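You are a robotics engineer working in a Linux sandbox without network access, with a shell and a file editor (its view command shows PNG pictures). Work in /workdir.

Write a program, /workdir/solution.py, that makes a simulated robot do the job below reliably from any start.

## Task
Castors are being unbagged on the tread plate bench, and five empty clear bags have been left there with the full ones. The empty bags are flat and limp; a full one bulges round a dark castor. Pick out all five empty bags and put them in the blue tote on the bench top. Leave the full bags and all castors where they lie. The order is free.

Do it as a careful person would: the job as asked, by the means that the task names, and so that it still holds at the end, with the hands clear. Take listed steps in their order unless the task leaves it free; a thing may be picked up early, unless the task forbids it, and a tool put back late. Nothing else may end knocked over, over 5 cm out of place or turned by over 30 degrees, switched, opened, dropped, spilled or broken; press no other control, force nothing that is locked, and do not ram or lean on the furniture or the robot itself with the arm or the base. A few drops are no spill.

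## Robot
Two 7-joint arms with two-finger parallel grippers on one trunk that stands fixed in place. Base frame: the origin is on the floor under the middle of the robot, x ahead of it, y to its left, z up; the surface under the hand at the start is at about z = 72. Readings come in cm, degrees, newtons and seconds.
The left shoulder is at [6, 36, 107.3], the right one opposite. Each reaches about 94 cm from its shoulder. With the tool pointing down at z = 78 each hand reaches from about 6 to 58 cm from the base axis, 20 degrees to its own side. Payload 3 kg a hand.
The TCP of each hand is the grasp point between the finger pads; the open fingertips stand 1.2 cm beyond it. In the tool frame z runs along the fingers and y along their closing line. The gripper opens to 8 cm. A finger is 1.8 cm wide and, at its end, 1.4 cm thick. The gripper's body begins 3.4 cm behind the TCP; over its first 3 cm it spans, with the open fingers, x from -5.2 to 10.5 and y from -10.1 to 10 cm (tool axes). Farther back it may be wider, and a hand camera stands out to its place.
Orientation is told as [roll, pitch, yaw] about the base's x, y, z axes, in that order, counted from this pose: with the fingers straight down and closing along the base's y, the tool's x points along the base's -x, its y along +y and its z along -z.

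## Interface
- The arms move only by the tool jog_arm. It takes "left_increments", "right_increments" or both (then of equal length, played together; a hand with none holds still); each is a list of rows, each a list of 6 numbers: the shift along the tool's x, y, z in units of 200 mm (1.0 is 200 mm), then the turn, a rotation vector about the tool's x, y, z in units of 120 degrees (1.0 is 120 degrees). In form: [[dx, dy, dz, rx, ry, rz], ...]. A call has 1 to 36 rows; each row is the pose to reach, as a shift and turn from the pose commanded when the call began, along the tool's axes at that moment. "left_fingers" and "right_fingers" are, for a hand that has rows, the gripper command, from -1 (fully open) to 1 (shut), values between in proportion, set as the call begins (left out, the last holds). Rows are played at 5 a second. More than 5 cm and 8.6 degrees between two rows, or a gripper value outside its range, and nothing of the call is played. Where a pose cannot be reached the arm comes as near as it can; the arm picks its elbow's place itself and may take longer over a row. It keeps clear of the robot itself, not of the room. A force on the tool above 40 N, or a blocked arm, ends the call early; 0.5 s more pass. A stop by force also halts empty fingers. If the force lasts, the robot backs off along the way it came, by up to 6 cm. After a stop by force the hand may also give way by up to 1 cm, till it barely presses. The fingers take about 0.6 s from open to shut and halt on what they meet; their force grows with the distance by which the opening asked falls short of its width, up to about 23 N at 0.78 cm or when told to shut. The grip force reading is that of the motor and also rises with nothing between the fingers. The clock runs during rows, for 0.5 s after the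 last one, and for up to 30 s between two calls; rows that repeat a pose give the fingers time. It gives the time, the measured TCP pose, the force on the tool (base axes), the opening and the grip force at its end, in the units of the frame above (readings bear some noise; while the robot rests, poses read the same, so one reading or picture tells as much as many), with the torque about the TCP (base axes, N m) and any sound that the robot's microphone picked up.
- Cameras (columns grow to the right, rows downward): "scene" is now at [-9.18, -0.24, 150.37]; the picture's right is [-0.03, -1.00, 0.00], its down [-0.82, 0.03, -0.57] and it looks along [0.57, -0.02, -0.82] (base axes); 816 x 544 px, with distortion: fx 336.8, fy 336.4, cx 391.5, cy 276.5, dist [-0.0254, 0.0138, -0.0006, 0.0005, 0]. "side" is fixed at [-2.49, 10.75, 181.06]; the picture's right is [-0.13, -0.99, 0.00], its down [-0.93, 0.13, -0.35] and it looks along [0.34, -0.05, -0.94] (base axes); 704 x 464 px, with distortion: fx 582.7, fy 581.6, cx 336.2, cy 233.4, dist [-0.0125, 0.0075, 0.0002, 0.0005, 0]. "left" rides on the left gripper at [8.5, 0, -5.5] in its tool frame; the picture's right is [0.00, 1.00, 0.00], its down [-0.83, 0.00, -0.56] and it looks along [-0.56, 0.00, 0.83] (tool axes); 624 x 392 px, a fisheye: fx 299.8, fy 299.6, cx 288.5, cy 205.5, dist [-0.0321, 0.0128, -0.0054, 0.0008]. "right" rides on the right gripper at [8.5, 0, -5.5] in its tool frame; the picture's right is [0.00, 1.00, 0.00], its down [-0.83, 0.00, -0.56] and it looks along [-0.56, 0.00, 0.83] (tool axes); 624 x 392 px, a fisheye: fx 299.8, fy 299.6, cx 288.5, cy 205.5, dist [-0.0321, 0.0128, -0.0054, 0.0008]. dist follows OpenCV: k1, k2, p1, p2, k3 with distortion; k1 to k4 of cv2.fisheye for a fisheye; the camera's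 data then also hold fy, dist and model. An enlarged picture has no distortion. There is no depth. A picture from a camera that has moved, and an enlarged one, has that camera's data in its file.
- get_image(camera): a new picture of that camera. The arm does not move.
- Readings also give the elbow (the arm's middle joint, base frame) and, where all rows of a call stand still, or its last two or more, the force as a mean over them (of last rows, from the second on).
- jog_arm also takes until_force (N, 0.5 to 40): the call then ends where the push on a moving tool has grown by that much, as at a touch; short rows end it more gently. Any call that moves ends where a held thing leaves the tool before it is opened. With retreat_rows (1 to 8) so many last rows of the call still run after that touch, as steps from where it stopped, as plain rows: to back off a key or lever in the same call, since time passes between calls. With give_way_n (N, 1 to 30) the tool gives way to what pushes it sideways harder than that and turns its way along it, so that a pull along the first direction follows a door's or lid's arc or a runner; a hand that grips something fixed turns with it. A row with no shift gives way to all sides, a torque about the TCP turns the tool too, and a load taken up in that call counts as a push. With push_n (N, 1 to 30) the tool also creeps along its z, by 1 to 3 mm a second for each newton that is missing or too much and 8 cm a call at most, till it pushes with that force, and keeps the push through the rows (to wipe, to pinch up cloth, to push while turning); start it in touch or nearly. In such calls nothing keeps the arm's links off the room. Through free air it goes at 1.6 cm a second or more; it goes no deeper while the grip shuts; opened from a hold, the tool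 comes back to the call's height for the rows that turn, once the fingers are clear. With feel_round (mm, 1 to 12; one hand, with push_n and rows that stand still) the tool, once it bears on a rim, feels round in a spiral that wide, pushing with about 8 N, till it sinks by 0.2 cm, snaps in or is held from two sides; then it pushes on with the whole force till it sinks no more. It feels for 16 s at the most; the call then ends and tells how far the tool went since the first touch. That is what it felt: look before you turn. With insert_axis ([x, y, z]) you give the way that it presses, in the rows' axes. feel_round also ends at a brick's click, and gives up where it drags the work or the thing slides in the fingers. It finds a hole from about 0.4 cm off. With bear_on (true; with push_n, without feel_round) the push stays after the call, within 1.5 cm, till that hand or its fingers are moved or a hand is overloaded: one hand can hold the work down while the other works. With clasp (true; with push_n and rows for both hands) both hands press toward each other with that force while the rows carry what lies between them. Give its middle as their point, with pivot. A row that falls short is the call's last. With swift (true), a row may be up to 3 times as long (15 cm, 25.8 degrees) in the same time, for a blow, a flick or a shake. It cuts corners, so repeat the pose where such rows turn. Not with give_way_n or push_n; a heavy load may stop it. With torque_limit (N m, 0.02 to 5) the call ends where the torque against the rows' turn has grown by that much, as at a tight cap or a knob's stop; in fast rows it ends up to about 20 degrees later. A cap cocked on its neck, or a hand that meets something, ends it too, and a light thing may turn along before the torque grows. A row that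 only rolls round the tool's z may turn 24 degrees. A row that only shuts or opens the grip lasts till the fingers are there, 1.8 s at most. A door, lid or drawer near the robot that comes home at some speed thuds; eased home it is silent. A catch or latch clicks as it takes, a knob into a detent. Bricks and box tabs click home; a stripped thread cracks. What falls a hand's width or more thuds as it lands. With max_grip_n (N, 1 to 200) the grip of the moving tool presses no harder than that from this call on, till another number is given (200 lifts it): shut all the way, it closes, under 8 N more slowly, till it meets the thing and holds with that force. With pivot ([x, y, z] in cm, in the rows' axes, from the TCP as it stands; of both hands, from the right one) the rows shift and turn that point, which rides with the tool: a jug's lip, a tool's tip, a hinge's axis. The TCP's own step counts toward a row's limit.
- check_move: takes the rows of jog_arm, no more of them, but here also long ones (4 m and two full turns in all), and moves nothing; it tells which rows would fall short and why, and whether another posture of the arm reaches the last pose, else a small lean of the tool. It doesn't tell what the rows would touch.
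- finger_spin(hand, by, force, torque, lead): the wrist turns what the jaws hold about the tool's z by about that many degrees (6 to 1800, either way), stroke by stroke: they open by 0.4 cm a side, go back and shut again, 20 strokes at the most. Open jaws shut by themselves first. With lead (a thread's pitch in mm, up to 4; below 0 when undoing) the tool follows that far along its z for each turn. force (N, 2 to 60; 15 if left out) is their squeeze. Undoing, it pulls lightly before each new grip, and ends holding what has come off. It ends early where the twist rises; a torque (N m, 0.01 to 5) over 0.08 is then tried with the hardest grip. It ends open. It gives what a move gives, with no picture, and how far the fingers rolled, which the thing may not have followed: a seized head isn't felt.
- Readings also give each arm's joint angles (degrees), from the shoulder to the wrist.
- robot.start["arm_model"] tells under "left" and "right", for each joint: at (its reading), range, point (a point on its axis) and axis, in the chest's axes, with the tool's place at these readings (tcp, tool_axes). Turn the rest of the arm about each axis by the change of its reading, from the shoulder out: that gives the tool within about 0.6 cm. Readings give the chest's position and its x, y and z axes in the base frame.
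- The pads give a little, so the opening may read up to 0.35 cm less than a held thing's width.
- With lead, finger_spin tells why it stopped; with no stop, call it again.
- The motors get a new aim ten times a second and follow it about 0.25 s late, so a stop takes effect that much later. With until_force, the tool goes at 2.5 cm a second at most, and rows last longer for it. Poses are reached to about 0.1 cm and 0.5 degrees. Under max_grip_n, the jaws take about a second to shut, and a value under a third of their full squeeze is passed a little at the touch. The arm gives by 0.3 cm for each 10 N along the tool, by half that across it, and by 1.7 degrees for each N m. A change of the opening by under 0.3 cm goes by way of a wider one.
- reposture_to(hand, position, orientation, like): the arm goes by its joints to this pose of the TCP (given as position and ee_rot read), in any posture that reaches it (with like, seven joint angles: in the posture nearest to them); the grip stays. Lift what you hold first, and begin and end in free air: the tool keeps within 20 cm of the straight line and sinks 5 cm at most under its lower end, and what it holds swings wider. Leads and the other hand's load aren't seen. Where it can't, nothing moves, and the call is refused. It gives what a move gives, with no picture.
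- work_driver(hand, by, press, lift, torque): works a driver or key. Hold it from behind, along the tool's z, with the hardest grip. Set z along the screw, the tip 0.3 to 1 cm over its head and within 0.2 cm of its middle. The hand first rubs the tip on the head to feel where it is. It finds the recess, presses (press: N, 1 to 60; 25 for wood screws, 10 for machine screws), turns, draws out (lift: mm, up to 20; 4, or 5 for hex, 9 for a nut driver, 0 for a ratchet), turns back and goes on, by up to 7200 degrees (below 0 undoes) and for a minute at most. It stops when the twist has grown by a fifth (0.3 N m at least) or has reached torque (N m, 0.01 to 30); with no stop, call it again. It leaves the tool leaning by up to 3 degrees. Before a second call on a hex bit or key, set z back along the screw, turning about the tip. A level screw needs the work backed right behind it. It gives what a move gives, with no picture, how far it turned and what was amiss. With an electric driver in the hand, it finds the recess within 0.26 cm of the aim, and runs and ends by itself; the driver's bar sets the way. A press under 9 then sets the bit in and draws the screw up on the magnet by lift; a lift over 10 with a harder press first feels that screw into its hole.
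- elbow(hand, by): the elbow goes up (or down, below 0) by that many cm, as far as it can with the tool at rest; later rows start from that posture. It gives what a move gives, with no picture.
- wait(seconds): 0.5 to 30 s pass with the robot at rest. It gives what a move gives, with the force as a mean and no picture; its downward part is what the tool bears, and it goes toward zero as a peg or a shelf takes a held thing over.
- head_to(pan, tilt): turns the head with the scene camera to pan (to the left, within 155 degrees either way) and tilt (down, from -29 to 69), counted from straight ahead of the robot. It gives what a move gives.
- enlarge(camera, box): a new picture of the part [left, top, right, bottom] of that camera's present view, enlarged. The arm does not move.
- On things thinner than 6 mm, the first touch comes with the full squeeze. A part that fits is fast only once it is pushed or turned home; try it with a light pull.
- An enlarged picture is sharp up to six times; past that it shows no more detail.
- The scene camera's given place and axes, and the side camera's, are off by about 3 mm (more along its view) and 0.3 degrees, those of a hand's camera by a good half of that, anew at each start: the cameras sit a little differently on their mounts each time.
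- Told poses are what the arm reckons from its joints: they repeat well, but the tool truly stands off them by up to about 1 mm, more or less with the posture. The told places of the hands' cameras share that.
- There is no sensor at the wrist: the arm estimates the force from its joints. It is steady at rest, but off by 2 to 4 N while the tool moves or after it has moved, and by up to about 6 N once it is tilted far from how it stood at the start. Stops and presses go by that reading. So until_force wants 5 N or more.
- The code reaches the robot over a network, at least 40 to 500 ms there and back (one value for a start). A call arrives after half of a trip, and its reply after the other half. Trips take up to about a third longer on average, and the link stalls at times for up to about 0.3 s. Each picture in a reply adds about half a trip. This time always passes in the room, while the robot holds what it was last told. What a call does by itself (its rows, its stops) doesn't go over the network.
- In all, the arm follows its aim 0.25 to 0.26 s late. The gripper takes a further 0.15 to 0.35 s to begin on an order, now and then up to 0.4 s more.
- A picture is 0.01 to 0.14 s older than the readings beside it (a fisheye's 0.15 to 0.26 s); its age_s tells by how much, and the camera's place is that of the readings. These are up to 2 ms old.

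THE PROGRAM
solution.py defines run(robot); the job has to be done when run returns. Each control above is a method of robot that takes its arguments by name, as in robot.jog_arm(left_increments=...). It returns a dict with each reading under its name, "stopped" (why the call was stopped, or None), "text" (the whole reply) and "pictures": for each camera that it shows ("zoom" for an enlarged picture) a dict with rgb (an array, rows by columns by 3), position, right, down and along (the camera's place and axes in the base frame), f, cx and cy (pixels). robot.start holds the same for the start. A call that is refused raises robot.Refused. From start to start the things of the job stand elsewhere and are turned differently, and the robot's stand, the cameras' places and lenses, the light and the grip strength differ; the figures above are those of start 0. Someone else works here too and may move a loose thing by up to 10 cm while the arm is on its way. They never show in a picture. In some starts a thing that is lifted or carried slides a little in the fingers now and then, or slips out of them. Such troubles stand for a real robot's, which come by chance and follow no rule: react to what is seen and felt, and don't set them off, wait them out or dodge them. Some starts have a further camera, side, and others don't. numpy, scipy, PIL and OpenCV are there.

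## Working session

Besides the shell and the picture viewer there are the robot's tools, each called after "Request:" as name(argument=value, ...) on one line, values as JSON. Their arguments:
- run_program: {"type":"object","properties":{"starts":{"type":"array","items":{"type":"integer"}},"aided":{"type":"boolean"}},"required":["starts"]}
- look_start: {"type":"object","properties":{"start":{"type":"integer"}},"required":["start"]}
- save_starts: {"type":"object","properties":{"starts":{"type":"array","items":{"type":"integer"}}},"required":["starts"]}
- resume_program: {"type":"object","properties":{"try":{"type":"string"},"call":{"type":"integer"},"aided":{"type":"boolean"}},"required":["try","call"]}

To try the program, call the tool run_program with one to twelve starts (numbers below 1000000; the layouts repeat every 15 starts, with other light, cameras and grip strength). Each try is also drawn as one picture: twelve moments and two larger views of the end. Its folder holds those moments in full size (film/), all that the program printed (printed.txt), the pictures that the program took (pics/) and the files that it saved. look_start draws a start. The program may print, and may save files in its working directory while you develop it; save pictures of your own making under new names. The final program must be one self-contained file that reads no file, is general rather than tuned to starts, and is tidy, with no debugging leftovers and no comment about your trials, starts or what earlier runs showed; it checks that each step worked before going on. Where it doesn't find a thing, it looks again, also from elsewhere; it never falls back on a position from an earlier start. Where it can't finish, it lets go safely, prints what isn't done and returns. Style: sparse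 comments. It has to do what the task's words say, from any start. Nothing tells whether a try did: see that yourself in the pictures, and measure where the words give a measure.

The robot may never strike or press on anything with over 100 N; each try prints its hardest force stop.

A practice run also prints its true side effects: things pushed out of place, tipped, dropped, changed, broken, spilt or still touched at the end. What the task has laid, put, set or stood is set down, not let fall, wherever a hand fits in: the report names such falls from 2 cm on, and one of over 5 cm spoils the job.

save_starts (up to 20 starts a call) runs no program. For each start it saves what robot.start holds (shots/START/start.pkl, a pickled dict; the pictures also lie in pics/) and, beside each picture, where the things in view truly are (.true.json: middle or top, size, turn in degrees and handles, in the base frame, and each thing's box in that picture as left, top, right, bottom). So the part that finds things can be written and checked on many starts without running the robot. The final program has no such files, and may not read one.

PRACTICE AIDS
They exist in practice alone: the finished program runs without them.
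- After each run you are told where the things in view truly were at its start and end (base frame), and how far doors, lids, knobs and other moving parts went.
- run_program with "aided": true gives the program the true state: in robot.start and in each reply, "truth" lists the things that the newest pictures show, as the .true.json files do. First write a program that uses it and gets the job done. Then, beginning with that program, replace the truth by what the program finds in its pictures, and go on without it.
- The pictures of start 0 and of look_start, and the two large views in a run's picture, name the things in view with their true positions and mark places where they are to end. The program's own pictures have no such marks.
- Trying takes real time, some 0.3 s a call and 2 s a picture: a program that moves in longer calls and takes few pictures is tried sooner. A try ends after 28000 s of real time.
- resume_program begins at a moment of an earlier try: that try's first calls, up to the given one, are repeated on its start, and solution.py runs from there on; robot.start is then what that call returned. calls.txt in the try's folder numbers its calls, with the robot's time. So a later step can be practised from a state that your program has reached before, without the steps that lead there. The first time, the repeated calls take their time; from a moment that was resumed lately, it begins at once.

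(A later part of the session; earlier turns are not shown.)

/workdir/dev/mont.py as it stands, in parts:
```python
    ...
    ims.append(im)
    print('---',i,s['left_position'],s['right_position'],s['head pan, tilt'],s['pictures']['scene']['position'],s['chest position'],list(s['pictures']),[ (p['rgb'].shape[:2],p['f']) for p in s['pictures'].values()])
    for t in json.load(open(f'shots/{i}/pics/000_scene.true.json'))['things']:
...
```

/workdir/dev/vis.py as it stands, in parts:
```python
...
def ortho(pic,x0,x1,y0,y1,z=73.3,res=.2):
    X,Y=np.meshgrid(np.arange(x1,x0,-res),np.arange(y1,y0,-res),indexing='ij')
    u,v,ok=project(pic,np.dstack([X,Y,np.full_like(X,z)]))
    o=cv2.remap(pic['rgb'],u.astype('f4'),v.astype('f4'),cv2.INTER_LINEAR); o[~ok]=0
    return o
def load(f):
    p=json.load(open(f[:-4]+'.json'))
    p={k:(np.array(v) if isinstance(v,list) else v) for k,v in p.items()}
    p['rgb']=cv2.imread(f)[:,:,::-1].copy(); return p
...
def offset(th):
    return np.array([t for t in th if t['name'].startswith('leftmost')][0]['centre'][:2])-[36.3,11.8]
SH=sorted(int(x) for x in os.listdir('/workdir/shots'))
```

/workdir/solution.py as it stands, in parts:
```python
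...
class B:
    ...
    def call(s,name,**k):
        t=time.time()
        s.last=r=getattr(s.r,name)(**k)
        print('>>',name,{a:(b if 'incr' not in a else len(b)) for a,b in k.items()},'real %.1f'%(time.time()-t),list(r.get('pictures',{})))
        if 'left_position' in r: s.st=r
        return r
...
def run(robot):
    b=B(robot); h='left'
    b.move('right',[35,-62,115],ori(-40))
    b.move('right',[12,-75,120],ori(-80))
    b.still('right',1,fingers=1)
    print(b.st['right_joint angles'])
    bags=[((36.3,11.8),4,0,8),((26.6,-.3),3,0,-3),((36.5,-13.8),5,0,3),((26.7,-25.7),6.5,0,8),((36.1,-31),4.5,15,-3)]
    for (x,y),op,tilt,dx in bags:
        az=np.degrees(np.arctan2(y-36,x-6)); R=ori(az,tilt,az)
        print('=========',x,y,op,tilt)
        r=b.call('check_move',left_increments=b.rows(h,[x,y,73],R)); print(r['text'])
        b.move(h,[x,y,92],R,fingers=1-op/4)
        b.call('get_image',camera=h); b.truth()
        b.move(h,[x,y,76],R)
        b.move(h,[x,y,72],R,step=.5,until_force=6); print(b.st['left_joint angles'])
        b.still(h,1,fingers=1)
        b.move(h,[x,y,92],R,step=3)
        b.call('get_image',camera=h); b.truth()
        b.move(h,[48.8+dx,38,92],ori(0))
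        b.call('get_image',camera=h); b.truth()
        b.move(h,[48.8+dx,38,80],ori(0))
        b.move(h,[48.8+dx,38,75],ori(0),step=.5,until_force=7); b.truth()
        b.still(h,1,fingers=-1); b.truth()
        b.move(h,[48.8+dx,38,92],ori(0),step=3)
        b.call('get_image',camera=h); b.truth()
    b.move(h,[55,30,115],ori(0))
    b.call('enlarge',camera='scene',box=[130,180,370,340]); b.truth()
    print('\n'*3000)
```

View /workdir/dev/g.png

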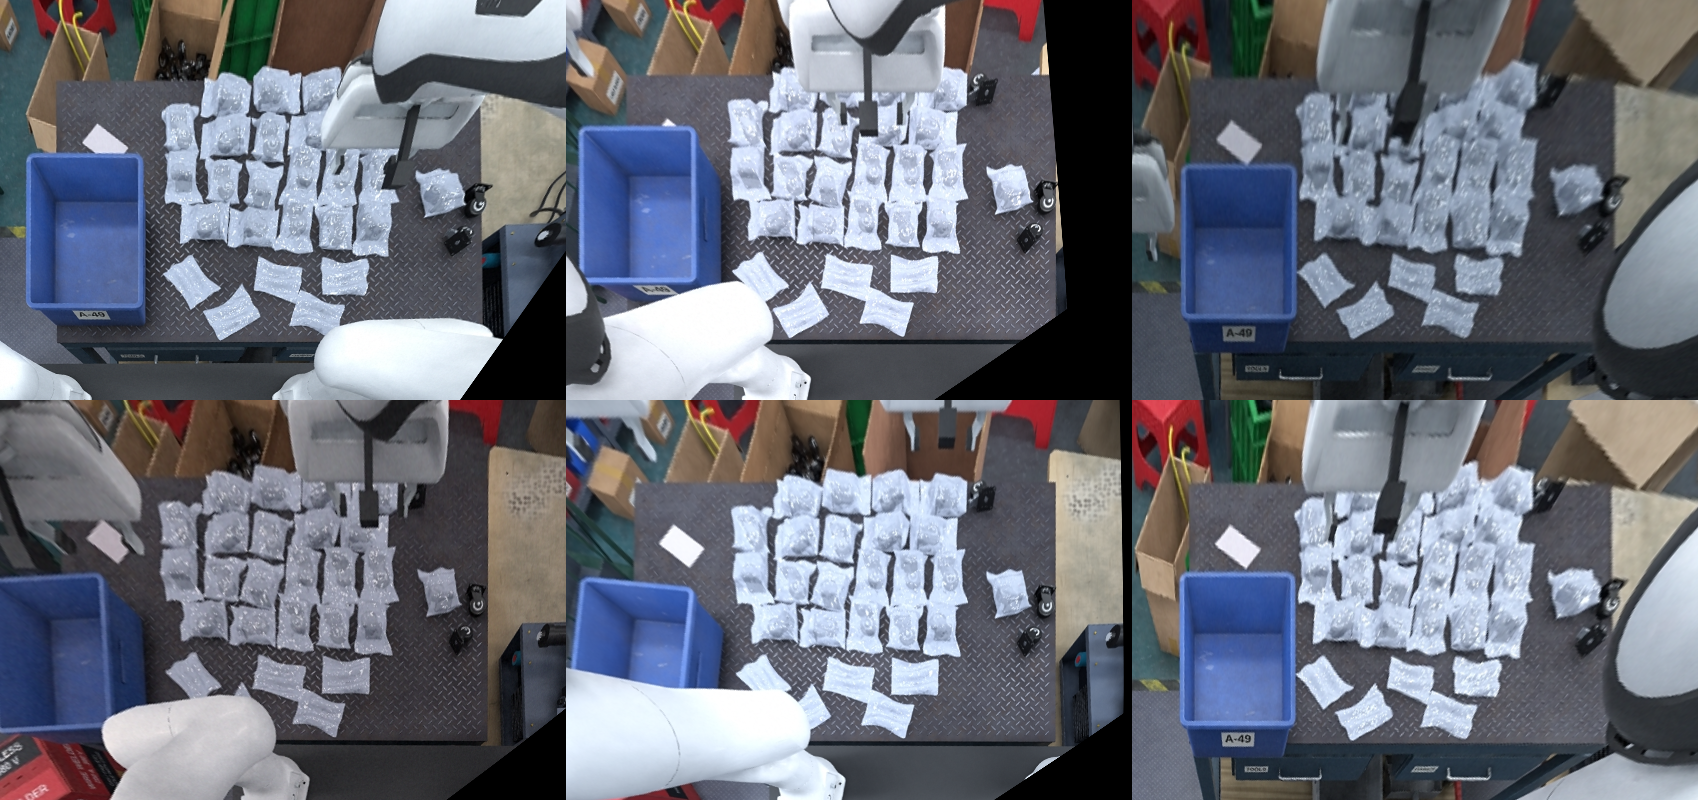

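```bash
cd /workdir; cat > dev/p_arm.py <<'E'
import cv2
import numpy as np
from scipy.spatial.transform import Rotation

SIDES = {"left": 1, "right": -1}
DOWN = np.diag([-1.0, 1.0, -1.0])
WRIST_BACK, WRIST_ASIDE = 20.7, 8.8


class Stuck(Exception):
    """A step could not be done."""


def tool_axes(poses):
    """Tool axes, as columns, of poses [x, y, z, yaw, lean]."""
    poses = np.asarray(poses, float)
    angles = np.stack([-poses[..., 4], poses[..., 3]], -1)
    return Rotation.from_euler("yz", angles, degrees=True).as_matrix() @ DOWN


def backed(poses, z):
    """The poses drawn back along the fingers to the height z."""
    poses = np.array(poses, float)
    along = tool_axes(poses)[..., 2]
    poses[..., :3] += along * ((z - poses[..., 2]) / along[..., 2])[..., None]
    return poses


def wrap(angle, period=360):
    return (angle + period / 2) % period - period / 2


class Arm:
    def __init__(self, link, side):
        self.link, self.side, self.sign = link, side, SIDES[side]
        self.model = link.robot.start["arm_model"][side]
        self.shoulder = self.joints()[0][1]

    def read(self, name):
        return self.link.readings[f"{self.side}_{name}"]

    def bearing(self, at):
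        off = np.asarray(at)[..., :2] - self.shoulder[:2]
        return np.degrees(np.arctan2(off[..., 1], off[..., 0]))

    def frame(self):
        turn = Rotation.from_euler("xyz", self.read("ee_rot"), degrees=True)
        return np.array(self.read("position")), turn.as_matrix() @ DOWN

    def pose(self):
        at, (_, pitch, yaw) = self.read("position"), self.read("ee_rot")
        wound = self.bearing(at) + self.sign * self.read("joint angles")[6]
        return np.array([*at, wound + wrap(yaw - wound), -pitch])

    def joints(self):
        """Points and axes of the seven joints in the base frame."""
        turn = np.array(self.link.readings["chest axes"]).T
        shift = np.array(self.link.readings["chest position"])
        points, axes = [], []
        for angle, zero, point, axis in zip(self.read("joint angles"), self.model["at"],
                                            np.array(self.model["point"]), np.array(self.model["axis"])):
            points.append(turn @ point + shift)
            axes.append(turn @ axis)
            turn = turn @ Rotation.from_rotvec(axis * (angle - zero), degrees=True).as_matrix()
            shift = points[-1] - turn @ point
        return np.array(points), np.array(axes)

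    def span(self, poses):
        """Distance from the shoulder to the wrist at these poses."""
        along = tool_axes(poses)[..., 2]
        way = self.shoulder - poses[..., :3] + WRIST_BACK * along
        axial = (way * along).sum(-1)
        radial = np.linalg.norm(way - axial[..., None] * along, axis=-1)
        return np.hypot(axial, radial - WRIST_ASIDE)

    def path(self, goals, step):
        poses, last = [], self.pose()
        for goal in np.array(goals, float):
            change = goal - last
            count = int(max(np.linalg.norm(change[:3]) / step, np.linalg.norm(change[3:]) / 7)) + 1
            ends = [np.linalg.norm(p[:2] - self.shoulder[:2]) for p in (last, goal)]
            while True:
                part = np.linspace(0, 1, count + 1)
                leg = last + part[:, None] * change
                off = leg[:, :2] - self.shoulder[:2]
                least = np.minimum(32, np.interp(part, [0, 1], ends))
                leg[:, :2] += off * np.maximum(least / np.linalg.norm(off, axis=1) - 1, 0)[:, None]
                if np.linalg.norm(np.diff(leg[:, :3], axis=0), axis=1).max() <= step:
                    break
                count += 1
            poses.extend(leg[1:])
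            last = goal
        return np.array(poses)

    def rows(self, poses):
        at, axes = self.frame()
        turns = Rotation.from_matrix(axes.T @ tool_axes(poses)).as_rotvec(degrees=True)
        return np.hstack([(poses[:, :3] - at) @ axes / 20, turns / 120]).tolist()

    def jog(self, rows, gap=None, **options):
        options[f"{self.side}_increments"] = rows
        if gap is not None:
            options[f"{self.side}_fingers"] = 1 - gap / 4
        return self.link.call("jog_arm", **options)["stopped"]

    def move(self, *goals, step=4.5, **options):
        poses = self.path(goals, step)
        for part in np.array_split(poses, len(poses) // 25 + 1):
            stopped = self.jog(self.rows(part), **options)
            if stopped:
                return stopped
        return None

    def reaches(self, *goals):
        poses = self.path(goals, 12)
        reply = self.link.call("check_move", **{f"{self.side}_increments": self.rows(poses)[:36]})
        return reply["text"]


class Link:
    def __init__(self, robot):
        self.robot, self.readings = robot, dict(robot.start)

    def call(self, name, **arguments):
        reply = getattr(self.robot, name)(**arguments)
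        self.readings.update(reply)
        return reply
E
cat dev/p_arm.py > solution.py; cat >> solution.py <<'E'
import pickle
def run(robot):
    L=Link(robot); A={s:Arm(L,s) for s in SIDES}
    th=robot.start['truth']
    o=np.array([t for t in th if t['name'].startswith('leftmost')][0]['centre'][:2])-[36.3,11.8]
    h='left' if o[1]>-3 else 'right'; a=A[h]; b=A['right' if h=='left' else 'left']
    log=[]
    def snap(tag,name,**k):
        r=L.call(name,**k); p=list(r['pictures'].values())[0]
        log.append((tag,p,{k:v for k,v in L.readings.items() if k!='pictures'}))
    az=b.sign*60
    print(b.move([*(b.shoulder[:2]+36*np.array([np.cos(np.radians(az)),np.sin(np.radians(az))])),120,az,0]),b.read('joint angles'),b.read('elbow'),b.joints()[0][3])
    c=np.array([45,-20])+o; d=np.r_[c,73]-[-9,0,150]
    r=L.call('head_to',pan=float(np.degrees(np.arctan2(d[1],d[0]))),tilt=float(min(69,np.degrees(np.arctan2(-d[2],np.hypot(*d[:2])))))); print(list(r['pictures']))
    snap('scene','get_image',camera='scene'); p=log[-1][1]
    w=p['f']*50/np.linalg.norm(d)
    snap('zoom','enlarge',camera='scene',box=[int(p['cx']-w),int(p['cy']-w/1.5),int(p['cx']+w),int(p['cy']+w/1.5)])
    for tag,xy in [('e',(36.3,11.8)),('e',(26.6,-.3)),('e',(36.5,-13.8)),('e',(26.7,-25.7)),('e',(37.3,-33.7)),('f',(62,-60)),('f',(51.3,-41.8)),('f',(52.3,-30.6)),('f',(52.1,-18.9)),('f',(51.4,-6.1)),('f',(53,8.3)),('n',(76,37))]:
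        xy=np.array(xy)+o; yaw=a.bearing(xy); u=np.array([np.cos(np.radians(yaw)),np.sin(np.radians(yaw))])
        g=None
        for lean,dr in [(0,0),(8,-2),(-8,2),(15,-3),(-15,3),(20,-4),(-22,3)]:
            q=np.array([*(xy+dr*u),73.2,yaw,lean])
            sp=[a.span(backed(q,z)) for z in(73.2,85,93)]
            if min(sp)>23.5 and max(sp)<70.5: g=q;break
        if g is None: print(tag,xy,'far'); continue
        look=backed(g,93)
        st=a.move(look,gap=6)
        print(tag,g.round(1),np.round(sp,1),st,'err',(a.pose()-look).round(1),a.read('joint angles'))
        snap(tag,'get_image',camera=h)
        if tag=='e': print('     ',a.reaches(g))
    pickle.dump((o,log),open('log.pkl','wb'))
    print('\n'*3000)
E
```

```text
(no output)
```

Request:
run_program(starts=[9,10,3,17,1,8], aided=true)

```text
start 9: the program ran to its end; ended at 29 s after 33 calls; force stops 0; side effects: none; picture: runs/005_start9/film.png
truly, at the start (base frame, cm): leftmost empty polythene bag of the heap middle [36.3, 51.8, 73.0]; blue tote middle [35.7, 80.2, 78.0], turned 84.0 degrees; empty polythene bag middle [26.6, 39.7, 72.9]; empty polythene bag middle [36.5, 26.2, 73.0]; empty polythene bag middle [26.7, 14.4, 72.9]; frontmost empty polythene bag of the heap middle [37.3, 6.3, 73.1]; full polythene bag middle [51.3, -1.8, 74.0]; bagged castor middle [50.0, -2.2, 74.5], turned 90.0 degrees; castor fork middle [52.0, -1.7, 74.0], turned to -1.5 degrees (shut 0.0, open 360.0); castor wheel middle [53.8, -0.8, 73.6], turned to -0.1 degrees (shut 0.0, open 360.0); castor out of the front-row bag second from the ri middle [53.3, 9.8, 74.5], turned -89.0 degrees; full polythene bag middle [65.8, -3.6, 74.2]; front-row full polythene bag second from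 the right middle [52.3, 9.4, 74.0]; castor fork middle [51.4, 9.3, 74.0], turned to -2.6 degrees (shut 0.0, open 360.0); castor fork middle [68.3, -3.7, 74.0], turned to -2.1 degrees (shut 0.0, open 360.0); castor wheel middle [66.5, -4.6, 73.6], turned to -0.0 degrees (shut 0.0, open 360.0)
truly, at the end (base frame, cm): leftmost empty polythene bag of the heap middle [36.3, 51.8, 73.0]; blue tote middle [35.7, 80.2, 78.0], turned 84.0 degrees; empty polythene bag middle [26.6, 39.7, 72.9]; empty polythene bag middle [36.5, 26.2, 73.0]; empty polythene bag middle [26.7, 14.4, 72.9]; frontmost empty polythene bag of the heap middle [37.3, 6.3, 73.1]; paper scrap middle [78.5, 78.0, 72.0], its own corners [[79.2, 85.0, 72.0], [71.9, 75.6, 72.0], [77.8, 71.0, 72.0], [85.1, 80.4, 72.0]], 100% lying open; castor wheel middle [68.6, 55.7, 73.6], turned to -0.1 degrees (shut 0.0, open 360.0); full polythene bag middle [66.1, 54.6, 74.2]; castor fork middle [66.7, 54.7, 74.0], turned to -1.9 degrees (shut 0.0, open 360.0); bagged castor middle [64.8, 54.2, 74.5], turned 92.0 degrees; full polythene bag middle [81.6, 55.2, 74.0]; bagged castor middle [82.7, 55.7, 74.5], turned -85.0 degrees; castor fork middle [80.9, 55.0, 74.0], turned to -1.7 degrees (shut 0.0, open 360.0); castor wheel middle [79.1, 54.0, 73.6], turned to -0.0 degrees (shut 0.0, open 360.0); bagged castor middle [67.4, 42.9, 74.5], turned -89.0 degrees
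truly, parts that move: castor fork turns from 0 (shut) to 360 (open) degrees: -1.5 at the start, -1.5 to -1.5 on the way, -1.5 at the end; castor wheel turns from 0 (shut) to 360 (open) degrees: -0.1 at the start, -0.1 to -0.1 on the way, -0.1 at the end; castor fork turns from 0 (shut) to 360 (open) degrees: -2.6 at the start, -2.6 to -2.6 on the way, -2.6 at the end; castor fork turns from 0 (shut) to 360 (open) degrees: -2.1 at the start, -2.1 to -2.1 on the way, -2.1 at the end; castor wheel turns from 0 (shut) to 360 (open) degrees: -0 at the start, -0 to -0 on the way, -0 at the end; castor fork turns from 0 (shut) to 360 (open) degrees: -1.6 at the start, -1.6 to -1.6 on the way, -1.6 at the end; castor wheel turns from 0 (shut) to 360 (open) degrees: -0.1 at the start, -0.1 to -0.1 on the way, -0.1 at the end; castor fork turns from 0 (shut) to 360 (open) degrees: -1.2 at the start, -1.2 to -1.2 on the way, -1.2 at the end

start 10: the program ran to its end; ended at 15 s after 19 calls; force stops 0; side effects: none; picture: runs/005_start10/film.png
truly, at the start (base frame, cm): leftmost empty polythene bag of the heap middle [81.3, -28.2, 73.0]; blue tote middle [78.5, -2.0, 78.0], turned -90.0 degrees; empty polythene bag middle [71.6, -40.3, 72.9]; empty polythene bag middle [81.5, -53.8, 73.0]; empty polythene bag middle [71.7, -65.7, 72.9]; frontmost empty polythene bag of the heap middle [82.3, -73.7, 73.1]
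truly, at the end (base frame, cm): leftmost empty polythene bag of the heap middle [81.3, -28.2, 73.0]; blue tote middle [78.5, -2.0, 78.0], turned -90.0 degrees; empty polythene bag middle [71.6, -40.3, 72.9]; empty polythene bag middle [81.5, -53.8, 73.0]; empty polythene bag middle [71.7, -65.7, 72.9]; frontmost empty polythene bag of the heap middle [82.3, -73.7, 73.1]; castor wheel middle [94.6, -71.7, 73.6], turned to -0.4 degrees (shut 0.0, open 360.0); castor fork middle [96.4, -70.8, 74.0], turned to -2.6 degrees (shut 0.0, open 360.0); front-row full polythene bag second from the right middle [97.2, -70.6, 74.0]; castor out of the front-row bag second from the ri middle [98.3, -70.2, 74.5], turned -89.0 degrees; bagged castor middle [95.0, -82.2, 74.5], turned 90.0 degrees; full polythene bag middle [96.3, -81.8, 74.0]; castor fork middle [96.9, -81.7, 74.0], turned to -1.5 degrees (shut 0.0, open 360.0); castor wheel middle [97.6, -59.9, 73.6], turned to -0.0 degrees (shut 0.0, open 360.0); full polythene bag middle [97.1, -58.9, 74.0]; castor wheel middle [98.8, -80.8, 73.6], turned to -0.1 degrees (shut 0.0, open 360.0)
truly, parts that move: castor wheel turns from 0 (shut) to 360 (open) degrees: -0.1 at the start, -0.1 to -0.1 on the way, -0.1 at the end; castor fork turns from 0 (shut) to 360 (open) degrees: -1.6 at the start, -1.6 to -1.6 on the way, -1.6 at the end; castor fork turns from 0 (shut) to 360 (open) degrees: -1.2 at the start, -1.2 to -1.2 on the way, -1.2 at the end; castor wheel turns from 0 (shut) to 360 (open) degrees: -0 at the start, -0 to -0 on the way, -0 at the end; tool drawer slides from 0 (shut) to 340 (open) mm: 0 at the start, 0 to 0 on the way, 0 at the end; castor wheel turns from 0 (shut) to 360 (open) degrees: -0 at the start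, -0 to -0 on the way, -0 at the end; castor fork turns from 0 (shut) to 360 (open) degrees: -2.2 at the start, -2.2 to -2.2 on the way, -2.2 at the end; castor wheel turns from 0 (shut) to 360 (open) degrees: -0.4 at the start, -0.4 to -0.4 on the way, -0.4 at the end

start 3: the program ran to its end; ended at 34 s after 33 calls; force stops 0; side effects: none; picture: runs/005_start3/film.png
truly, at the start (base frame, cm): leftmost empty polythene bag of the heap middle [36.3, 41.8, 73.0]; blue tote middle [48.7, 68.0, 78.0], turned -90.0 degrees; empty polythene bag middle [26.6, 29.7, 72.9]; empty polythene bag middle [36.5, 16.2, 73.0]; empty polythene bag middle [26.7, 4.3, 72.9]; frontmost empty polythene bag of the heap middle [37.3, -3.7, 73.1]; full polythene bag middle [52.1, 11.1, 74.0]; front-row full polythene bag second from the right middle [52.3, -0.6, 74.0]; castor fork middle [51.4, -0.8, 74.0], turned to -2.6 degrees (shut 0.0, open 360.0); castor out of the front-row bag second from the ri middle [53.3, -0.2, 74.5], turned -89.0 degrees; castor wheel middle [49.6, -1.7, 73.6], turned to -0.4 degrees (shut 0.0, open 360.0); castor wheel middle [52.6, 10.1, 73.6], turned to -0.0 degrees (shut 0.0, open 360.0); castor fork middle [54.5, 10.8, 74.0], turned to -2.2 degrees (shut 0.0, open 360.0); bagged castor middle [56.5, 11.2, 74.5], turned -95.0 degrees; castor wheel middle [52.1, 21.6, 73.6], turned to -0.0 degrees (shut 0.0, open 360.0); full polythene bag middle [51.4, 23.9, 74.0]
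truly, at the end (base frame, cm): leftmost empty polythene bag of the heap middle [36.3, 41.8, 73.0]; blue tote middle [48.7, 68.0, 78.0], turned -90.0 degrees; empty polythene bag middle [26.6, 29.7, 72.9]; empty polythene bag middle [36.5, 16.2, 73.0]; empty polythene bag middle [26.7, 4.3, 72.9]; frontmost empty polythene bag of the heap middle [37.3, -3.7, 73.1]; paper scrap middle [78.5, 68.0, 72.0], its own corners [[79.3, 75.0, 72.0], [71.9, 65.6, 72.0], [77.8, 60.9, 72.0], [85.2, 70.4, 72.0]], 100% lying open; bagged castor middle [82.8, 45.7, 74.5], turned -85.0 degrees; full polythene bag middle [81.6, 45.2, 74.0]; castor fork middle [80.9, 45.0, 74.0], turned to -1.7 degrees (shut 0.0, open 360.0); castor wheel middle [68.6, 45.7, 73.6], turned to -0.1 degrees (shut 0.0, open 360.0); castor wheel middle [79.1, 44.0, 73.6], turned to -0.0 degrees (shut 0.0, open 360.0); full polythene bag middle [66.1, 44.6, 74.2]; castor fork middle [66.7, 44.7, 74.0], turned to -1.9 degrees (shut 0.0, open 360.0); bagged castor middle [64.8, 44.2, 74.5], turned 92.0 degrees; bagged castor middle [67.4, 32.9, 74.5], turned -89.0 degrees
truly, parts that move: castor fork turns from 0 (shut) to 360 (open) degrees: -2.6 at the start, -2.6 to -2.6 on the way, -2.6 at the end; castor wheel turns from 0 (shut) to 360 (open) degrees: -0.4 at the start, -0.4 to -0.4 on the way, -0.4 at the end; castor wheel turns from 0 (shut) to 360 (open) degrees: -0 at the start, -0 to -0 on the way, -0 at the end; castor fork turns from 0 (shut) to 360 (open) degrees: -2.2 at the start, -2.2 to -2.2 on the way, -2.2 at the end; castor wheel turns from 0 (shut) to 360 (open) degrees: -0 at the start, -0 to -0 on the way, -0 at the end; left open welder pressure arm turns from 0 (shut) to 40 (open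) degrees: 0.5 at the start, 0.5 to 0.5 on the way, 0.5 at the end; castor wheel turns from 0 (shut) to 360 (open) degrees: -0.1 at the start, -0.1 to -0.1 on the way, -0.1 at the end; castor fork turns from 0 (shut) to 360 (open) degrees: -1.6 at the start, -1.6 to -1.6 on the way, -1.6 at the end

start 17: the program ran to its end; ended at 34 s after 31 calls; force stops 0; side effects: none; picture: runs/005_start17/film.png
truly, at the start (base frame, cm): leftmost empty polythene bag of the heap middle [41.3, -3.2, 73.0]; blue tote middle [47.2, 24.7, 78.0], turned -90.0 degrees; empty polythene bag middle [31.6, -15.3, 72.9]; empty polythene bag middle [41.5, -28.8, 73.0]; empty polythene bag middle [31.7, -40.6, 72.9]; frontmost empty polythene bag of the heap middle [42.3, -48.7, 73.1]; castor wheel middle [54.6, -46.7, 73.6], turned to -0.4 degrees (shut 0.0, open 360.0); front-row full polythene bag second from the right middle [57.3, -45.6, 74.0]; castor fork middle [56.4, -45.7, 74.0], turned to -2.6 degrees (shut 0.0, open 360.0); full polythene bag middle [57.1, -33.9, 74.0]; castor wheel middle [57.6, -34.9, 73.6], turned to -0.0 degrees (shut 0.0, open 360.0); castor out of the front-row bag second from the ri middle [58.3, -45.2, 74.5], turned -89.0 degrees; castor fork middle [59.5, -34.1, 74.0], turned to -2.2 degrees (shut 0.0, open 360.0); bagged castor middle [61.5, -33.8, 74.5], turned -95.0 degrees; full polythene bag middle [56.4, -21.0, 74.0]; castor wheel middle [57.0, -23.4, 73.6], turned to -0.0 degrees (shut 0.0, open 360.0)
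truly, at the end (base frame, cm): leftmost empty polythene bag of the heap middle [41.3, -3.2, 73.0]; blue tote middle [47.2, 24.7, 78.0], turned -90.0 degrees; empty polythene bag middle [31.6, -15.3, 72.9]; empty polythene bag middle [41.5, -28.8, 73.0]; empty polythene bag middle [31.7, -40.6, 72.9]; frontmost empty polythene bag of the heap middle [42.3, -48.7, 73.1]; front left full polythene bag of the heap middle [58.0, -6.7, 74.1]; castor out of the front left bag of the heap middle [58.1, -11.0, 74.5], turned 176.0 degrees; castor fork middle [57.8, -9.1, 74.0], turned to -1.6 degrees (shut 0.0, open 360.0); castor wheel middle [57.0, -7.2, 73.6], turned to -0.1 degrees (shut 0.0, open 360.0); bagged castor middle [56.0, -19.5, 74.5], turned -5.0 degrees; bagged castor middle [69.8, -0.8, 74.5], turned 92.0 degrees; castor wheel middle [68.6, -13.5, 73.6], turned to -0.4 degrees (shut 0.0, open 360.0); full polythene bag middle [71.1, -12.5, 73.9]; castor fork middle [70.4, -12.6, 74.0], turned to -2.9 degrees (shut 0.0, open 360.0); full polythene bag middle [71.1, -0.4, 74.2]
truly, parts that move: castor wheel turns from 0 (shut) to 360 (open) degrees: -0.4 at the start, -0.4 to -0.4 on the way, -0.4 at the end; castor fork turns from 0 (shut) to 360 (open) degrees: -2.6 at the start, -2.6 to -2.6 on the way, -2.6 at the end; castor wheel turns from 0 (shut) to 360 (open) degrees: -0 at the start, -0 to -0 on the way, -0 at the end; castor fork turns from 0 (shut) to 360 (open) degrees: -2.2 at the start, -2.2 to -2.2 on the way, -2.2 at the end; castor wheel turns from 0 (shut) to 360 (open) degrees: -0 at the start, -0 to -0 on the way, -0 at the end; castor wheel turns from 0 (shut) to 360 (open) degrees: -0.1 at the start, -0.1 to -0.1 on the way, -0.1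 at the end; castor fork turns from 0 (shut) to 360 (open) degrees: -1.6 at the start, -1.6 to -1.6 on the way, -1.6 at the end; castor fork turns from 0 (shut) to 360 (open) degrees: -1.2 at the start, -1.2 to -1.2 on the way, -1.2 at the end

start 1: the program ran to its end; ended at 35 s after 31 calls; force stops 0; side effects: none; picture: runs/005_start1/film.png
truly, at the start (base frame, cm): leftmost empty polythene bag of the heap middle [36.3, 1.8, 73.0]; blue tote middle [44.7, 28.0, 78.0], turned -90.0 degrees; empty polythene bag middle [26.6, -10.3, 72.9]; empty polythene bag middle [36.5, -23.8, 73.0]; empty polythene bag middle [26.7, -35.6, 72.9]; frontmost empty polythene bag of the heap middle [37.3, -43.7, 73.1]; bagged castor middle [64.8, 4.2, 74.5], turned 92.0 degrees; full polythene bag middle [66.1, 4.6, 74.2]; castor fork middle [66.7, 4.7, 74.0], turned to -1.9 degrees (shut 0.0, open 360.0); castor wheel middle [68.6, 5.7, 73.6], turned to -0.1 degrees (shut 0.0, open 360.0); full polythene bag middle [81.6, 5.2, 74.0]; castor wheel middle [79.1, 4.0, 73.6], turned to -0.0 degrees (shut 0.0, open 360.0); castor fork middle [80.9, 5.0, 74.0], turned to -1.7 degrees (shut 0.0, open 360.0); bagged castor middle [82.7, 5.7, 74.5], turned -85.0 degrees; bagged castor middle [67.4, -7.1, 74.5], turned -89.0 degrees; front left full polythene bag of the heap middle [53.0, -1.7, 74.1]
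truly, at the end (base frame, cm): leftmost empty polythene bag of the heap middle [36.3, 1.8, 73.0]; blue tote middle [44.7, 28.0, 78.0], turned -90.0 degrees; empty polythene bag middle [26.6, -10.3, 72.9]; empty polythene bag middle [36.5, -23.8, 73.0]; empty polythene bag middle [26.7, -35.6, 72.9]; frontmost empty polythene bag of the heap middle [37.3, -43.7, 73.1]; front left full polythene bag of the heap middle [53.0, -1.7, 74.1]; castor out of the front left bag of the heap middle [53.1, -6.0, 74.5], turned 176.0 degrees; castor fork middle [52.8, -4.1, 74.0], turned to -1.6 degrees (shut 0.0, open 360.0); castor wheel middle [52.0, -2.2, 73.6], turned to -0.1 degrees (shut 0.0, open 360.0); bagged castor middle [51.0, -14.5, 74.5], turned -5.0 degrees; bagged castor middle [64.8, 4.2, 74.5], turned 92.0 degrees; castor wheel middle [63.6, -8.5, 73.6], turned to -0.4 degrees (shut 0.0, open 360.0); full polythene bag middle [66.1, -7.5, 73.9]; castor fork middle [65.4, -7.6, 74.0], turned to -2.9 degrees (shut 0.0, open 360.0); bagged castor middle [67.4, -7.1, 74.5], turned -89.0 degrees
truly, parts that move: castor fork turns from 0 (shut) to 360 (open) degrees: -1.9 at the start, -1.9 to -1.9 on the way, -1.9 at the end; castor wheel turns from 0 (shut) to 360 (open) degrees: -0.1 at the start, -0.1 to -0.1 on the way, -0.1 at the end; castor wheel turns from 0 (shut) to 360 (open) degrees: -0 at the start, -0 to -0 on the way, -0 at the end; castor fork turns from 0 (shut) to 360 (open) degrees: -1.7 at the start, -1.7 to -1.7 on the way, -1.7 at the end; castor fork turns from 0 (shut) to 360 (open) degrees: -2.2 at the start, -2.2 to -2.2 on the way, -2.2 at the end; castor wheel turns from 0 (shut) to 360 (open) degrees: -0 at the start, -0 to -0 on the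 way, -0 at the end; castor fork turns from 0 (shut) to 360 (open) degrees: -2.6 at the start, -2.6 to -2.6 on the way, -2.6 at the end; castor wheel turns from 0 (shut) to 360 (open) degrees: -0.4 at the start, -0.4 to -0.4 on the way, -0.4 at the end

start 8: the program ran to its end; ended at 27 s after 33 calls; force stops 0; side effects: none; picture: runs/005_start8/film.png
truly, at the start (base frame, cm): leftmost empty polythene bag of the heap middle [36.3, 61.8, 73.0]; blue tote middle [36.3, 90.9, 78.0], turned 93.0 degrees; empty polythene bag middle [26.6, 49.7, 72.9]; empty polythene bag middle [36.5, 36.2, 73.0]; empty polythene bag middle [26.7, 24.3, 72.9]; frontmost empty polythene bag of the heap middle [37.3, 16.3, 73.1]; bagged castor middle [50.0, 7.8, 74.5], turned 90.0 degrees; full polythene bag middle [51.3, 8.2, 74.0]; castor fork middle [52.0, 8.3, 74.0], turned to -1.5 degrees (shut 0.0, open 360.0); castor wheel middle [53.8, 9.2, 73.6], turned to -0.1 degrees (shut 0.0, open 360.0); castor wheel middle [49.6, 18.3, 73.6], turned to -0.4 degrees (shut 0.0, open 360.0); front-row full polythene bag second from the right middle [52.3, 19.4, 74.0]; castor fork middle [51.4, 19.2, 74.0], turned to -2.6 degrees (shut 0.0, open 360.0); castor out of the front-row bag second from the ri middle [53.3, 19.8, 74.5], turned -89.0 degrees; near brake castor middle [46.7, -16.7, 74.5], turned 30.0 degrees; near brake castor pedal middle [50.0, -15.8, 73.6], turned to 0.0 degrees (shut 0.0, open 24.0)
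truly, at the end (base frame, cm): leftmost empty polythene bag of the heap middle [36.3, 61.8, 73.0]; blue tote middle [36.3, 90.9, 78.0], turned 93.0 degrees; empty polythene bag middle [26.6, 49.7, 72.9]; empty polythene bag middle [36.5, 36.2, 73.0]; empty polythene bag middle [26.7, 24.3, 72.9]; frontmost empty polythene bag of the heap middle [37.3, 16.3, 73.1]; full polythene bag middle [66.1, 64.6, 74.2]; castor wheel middle [68.6, 65.7, 73.6], turned to -0.1 degrees (shut 0.0, open 360.0); castor fork middle [66.7, 64.7, 74.0], turned to -1.9 degrees (shut 0.0, open 360.0); bagged castor middle [64.8, 64.2, 74.5], turned 92.0 degrees; paper scrap middle [78.5, 88.0, 72.0], its own corners [[79.3, 95.0, 72.0], [71.9, 85.6, 72.0], [77.8, 80.9, 72.0], [85.2, 90.4, 72.0]], 100% lying open; full polythene bag middle [81.6, 65.2, 74.0]; castor fork middle [80.9, 65.0, 74.0], turned to -1.7 degrees (shut 0.0, open 360.0); castor wheel middle [79.1, 64.0, 73.6], turned to -0.0 degrees (shut 0.0, open 360.0); bagged castor middle [82.8, 65.7, 74.5], turned -85.0 degrees; front left full polythene bag of the heap middle [53.1, 58.3, 74.1]
truly, parts that move: castor fork turns from 0 (shut) to 360 (open) degrees: -1.5 at the start, -1.5 to -1.5 on the way, -1.5 at the end; castor wheel turns from 0 (shut) to 360 (open) degrees: -0.1 at the start, -0.1 to -0.1 on the way, -0.1 at the end; castor wheel turns from 0 (shut) to 360 (open) degrees: -0.4 at the start, -0.4 to -0.4 on the way, -0.4 at the end; castor fork turns from 0 (shut) to 360 (open) degrees: -2.6 at the start, -2.6 to -2.6 on the way, -2.6 at the end; near brake castor pedal turns from 0 (shut) to 24 (open) degrees: 0 at the start, 0 to 0 on the way, 0 at the end; left open welder feed lever turns from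 0 (shut) to 75 (open) degrees: 0 at the start, 0 to 0 on the way, 0 at the end; castor wheel turns from 0 (shut) to 360 (open) degrees: -0.1 at the start, -0.1 to -0.1 on the way, -0.1 at the end; castor fork turns from 0 (shut) to 360 (open) degrees: -1.6 at the start, -1.6 to -1.6 on the way, -1.6 at the end
```

```bash
cd /workdir; for s in 9 10 8; do grep -v "^$\|^f\|^n" runs/005_start$s/printed.txt | sed 's/  */ /g' | cut -c1-200; done
cat > dev/t3.py <<'E'
from vis import *
rows=[]
XY=[(36.3,11.8),(26.6,-.3),(36.5,-13.8),(26.7,-25.7),(37.3,-33.7),(62,-60),(51.3,-41.8),(52.3,-30.6),(52.1,-18.9),(51.4,-6.1),(53,8.3)]
def tile(p,c):
    o=ortho(p,c[0]-10,c[0]+10,c[1]-10,c[1]+10)[:100,:100,0]
    o=cv2.GaussianBlur(cv2.morphologyEx(o,cv2.MORPH_OPEN,cv2.getStructuringElement(2,(7,7))).astype('f4'),(0,0),1)
    l=np.percentile(o[20:80,20:80],85)
    return cv2.resize(np.clip((o/l-.7)/.35*255,0,255).astype('u1'),(130,130))
for s in (9,3,17,1):
    o,log=pickle.load(open(f'runs/005_start{s}/log.pkl','rb'))
    r=[];z=[]
    for xy in XY:
        c=np.array(xy)+o
        p=min((l[1] for l in log[2:]),key=lambda p:np.linalg.norm(p['position'][:2]+15*p['along'][:2]-c))
        r.append(tile(p,c)); z.append(tile(log[1][1],c))
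    rows+=[np.hstack(r),np.hstack(z)]
cv2.imwrite('dev/g.png',np.vstack(rows))
E
python3 dev/t3.py
```

```text
None [-9.7, -47.0, -34.7, 132.5, -24.7, 89.0, 25.5] [-13.0, -37.48, 133.8] [-12.99130185 -37.52247908 133.80353938]
[]
e [36.3 51.8 73.2 27.5 0. ] [28.7 25.4 26.2] None err [-0. -0. -0. 0.1 -0.1] [-23.5, -21.8, -4.6, 165.4, -2.7, 36.5, 2.0]
 every row is in reach
e [ 29.6 40.2 73.2 10.2 -15. ] [23.9 23.9 27.3] None err [0. 0.1 0. 0.1 0. ] [-12.2, -23.0, 2.2, 163.4, 0.8, 54.6, -0.6]
 every row is in reach
e [ 38.4 25.6 73.2 -17.8 -8. ] [30.8 29.9 31.9] None err [ 0. 0.1 0. -0.1 0. ] [4.0, -13.6, 14.3, 155.2, 4.8, 46.1, -3.9]
 every row is in reach
e [ 28.1 12.9 73.2 -46.4 -8. ] [28.9 27.8 29.9] None err [-0.1 -0.1 -0.2 -0. -0.1] [21.9, -18.1, 26.3, 158.5, 10.8, 46.5, -8.0]
 every row is in reach
e [ 37.3 6.3 73.2 -43.5 0. ] [36.9 34.4 34.9] None err [ 0.1 0. 0.1 -0.1 -0.3] [17.4, -6.7, 26.5, 149.1, 4.8, 37.3, -3.7]
 every row is in reach
None [-22.0, -42.2, -27.4, 133.2, -17.9, 85.8, 18.4] [-10.1, 33.61, 135.59] [-10.08519646 33.59473909 135.61628724]
[]
e [ 81.3 -28.2 73.2 5.9 0. ] [68.2 66.9 67.2] None err [ 0. -0. -0.1 0.1 -0.2] [4.8, 47.0, 1.6, 68.5, -1.4, 64.6, 0.6]
 every row is in reach
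e [ 71.6 -40.3 73.2 -3.7 0. ] [58.5 57. 57.3] None err [-0.1 -0. -0. -0.2 0.1] [-2.4, 27.4, -1.6, 101.8, 1.2, 50.7, -0.6]
 every row is in reach
e [ 81.5 -53.8 73.2 -13.2 0. ] [70.1 68.8 69.1] None err [ 0. 0.1 0. -0.1 -0. ] [-10.6, 52.4, -4.4, 59.1, 3.8, 68.6, -1.5]
 every row is in reach
e [ 71.7 -65.7 73.2 -24.3 0. ] [64.7 63.3 63.6] None err [ 0. 0. -0. 0.4 0.4] [-18.1, 38.9, -8.1, 83.0, 6.1, 58.1, -3.7]
 every row is in reach
e [ 79.6 -72.4 73.2 -26.3 15. ] [70.2 65.3 63. ] None err [-0. -0. -0.1 -0.3 -0.6] [-19.6, 41.1, -8.4, 83.9, 7.8, 41.2, -3.9]
 every row is in reach
None [1.7, -53.4, -40.3, 131.4, -31.3, 93.9, 32.4] [-15.51, -42.0, 131.21] [-15.44119699 -41.98596892 131.18221354]
[]
e [36.3 61.8 73.2 40.4 0. ] [33.8 31. 31.6] None err [-0. -0. 0.1 -0. -0.3] [-21.0, -12.2, -20.5, 155.3, -6.8, 36.7, 4.8]
 every row is in reach
e [ 29.1 51.4 73.2 33.6 -15. ] [27.3 27.8 30.9] None err [ 0. -0. -0.1 0.2 0.5] [-17.6, -16.5, -16.6, 157.1, -6.0, 53.5, 5.0]
 every row is in reach
e [38.5 36.2 73.2 0.4 -8. ] [29.4 28.3 30.4] None err [-0.1 -0. 0.1 -0.2 -0.3] [1.5, -15.8, -1.9, 157.7, -0.6, 46.4, 0.3]
 every row is in reach
e [ 29.3 22.8 73.2 -29.5 -15. ] [26.4 26.8 30. ] None err [ 0.1 -0. 0.1 0.2 0.2] [18.7, -17.9, 11.3, 158.5, 4.1, 54.0, -3.2]
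 every row is in reach
e [ 37.3 16.3 73.2 -32.2 0. ] [31.2 28.2 28.9] None err [ 0.1 0.1 -0. -0.1 -0.1] [20.7, -16.7, 12.4, 160.4, 6.3, 36.2, -4.9]
 every row is in reach
```

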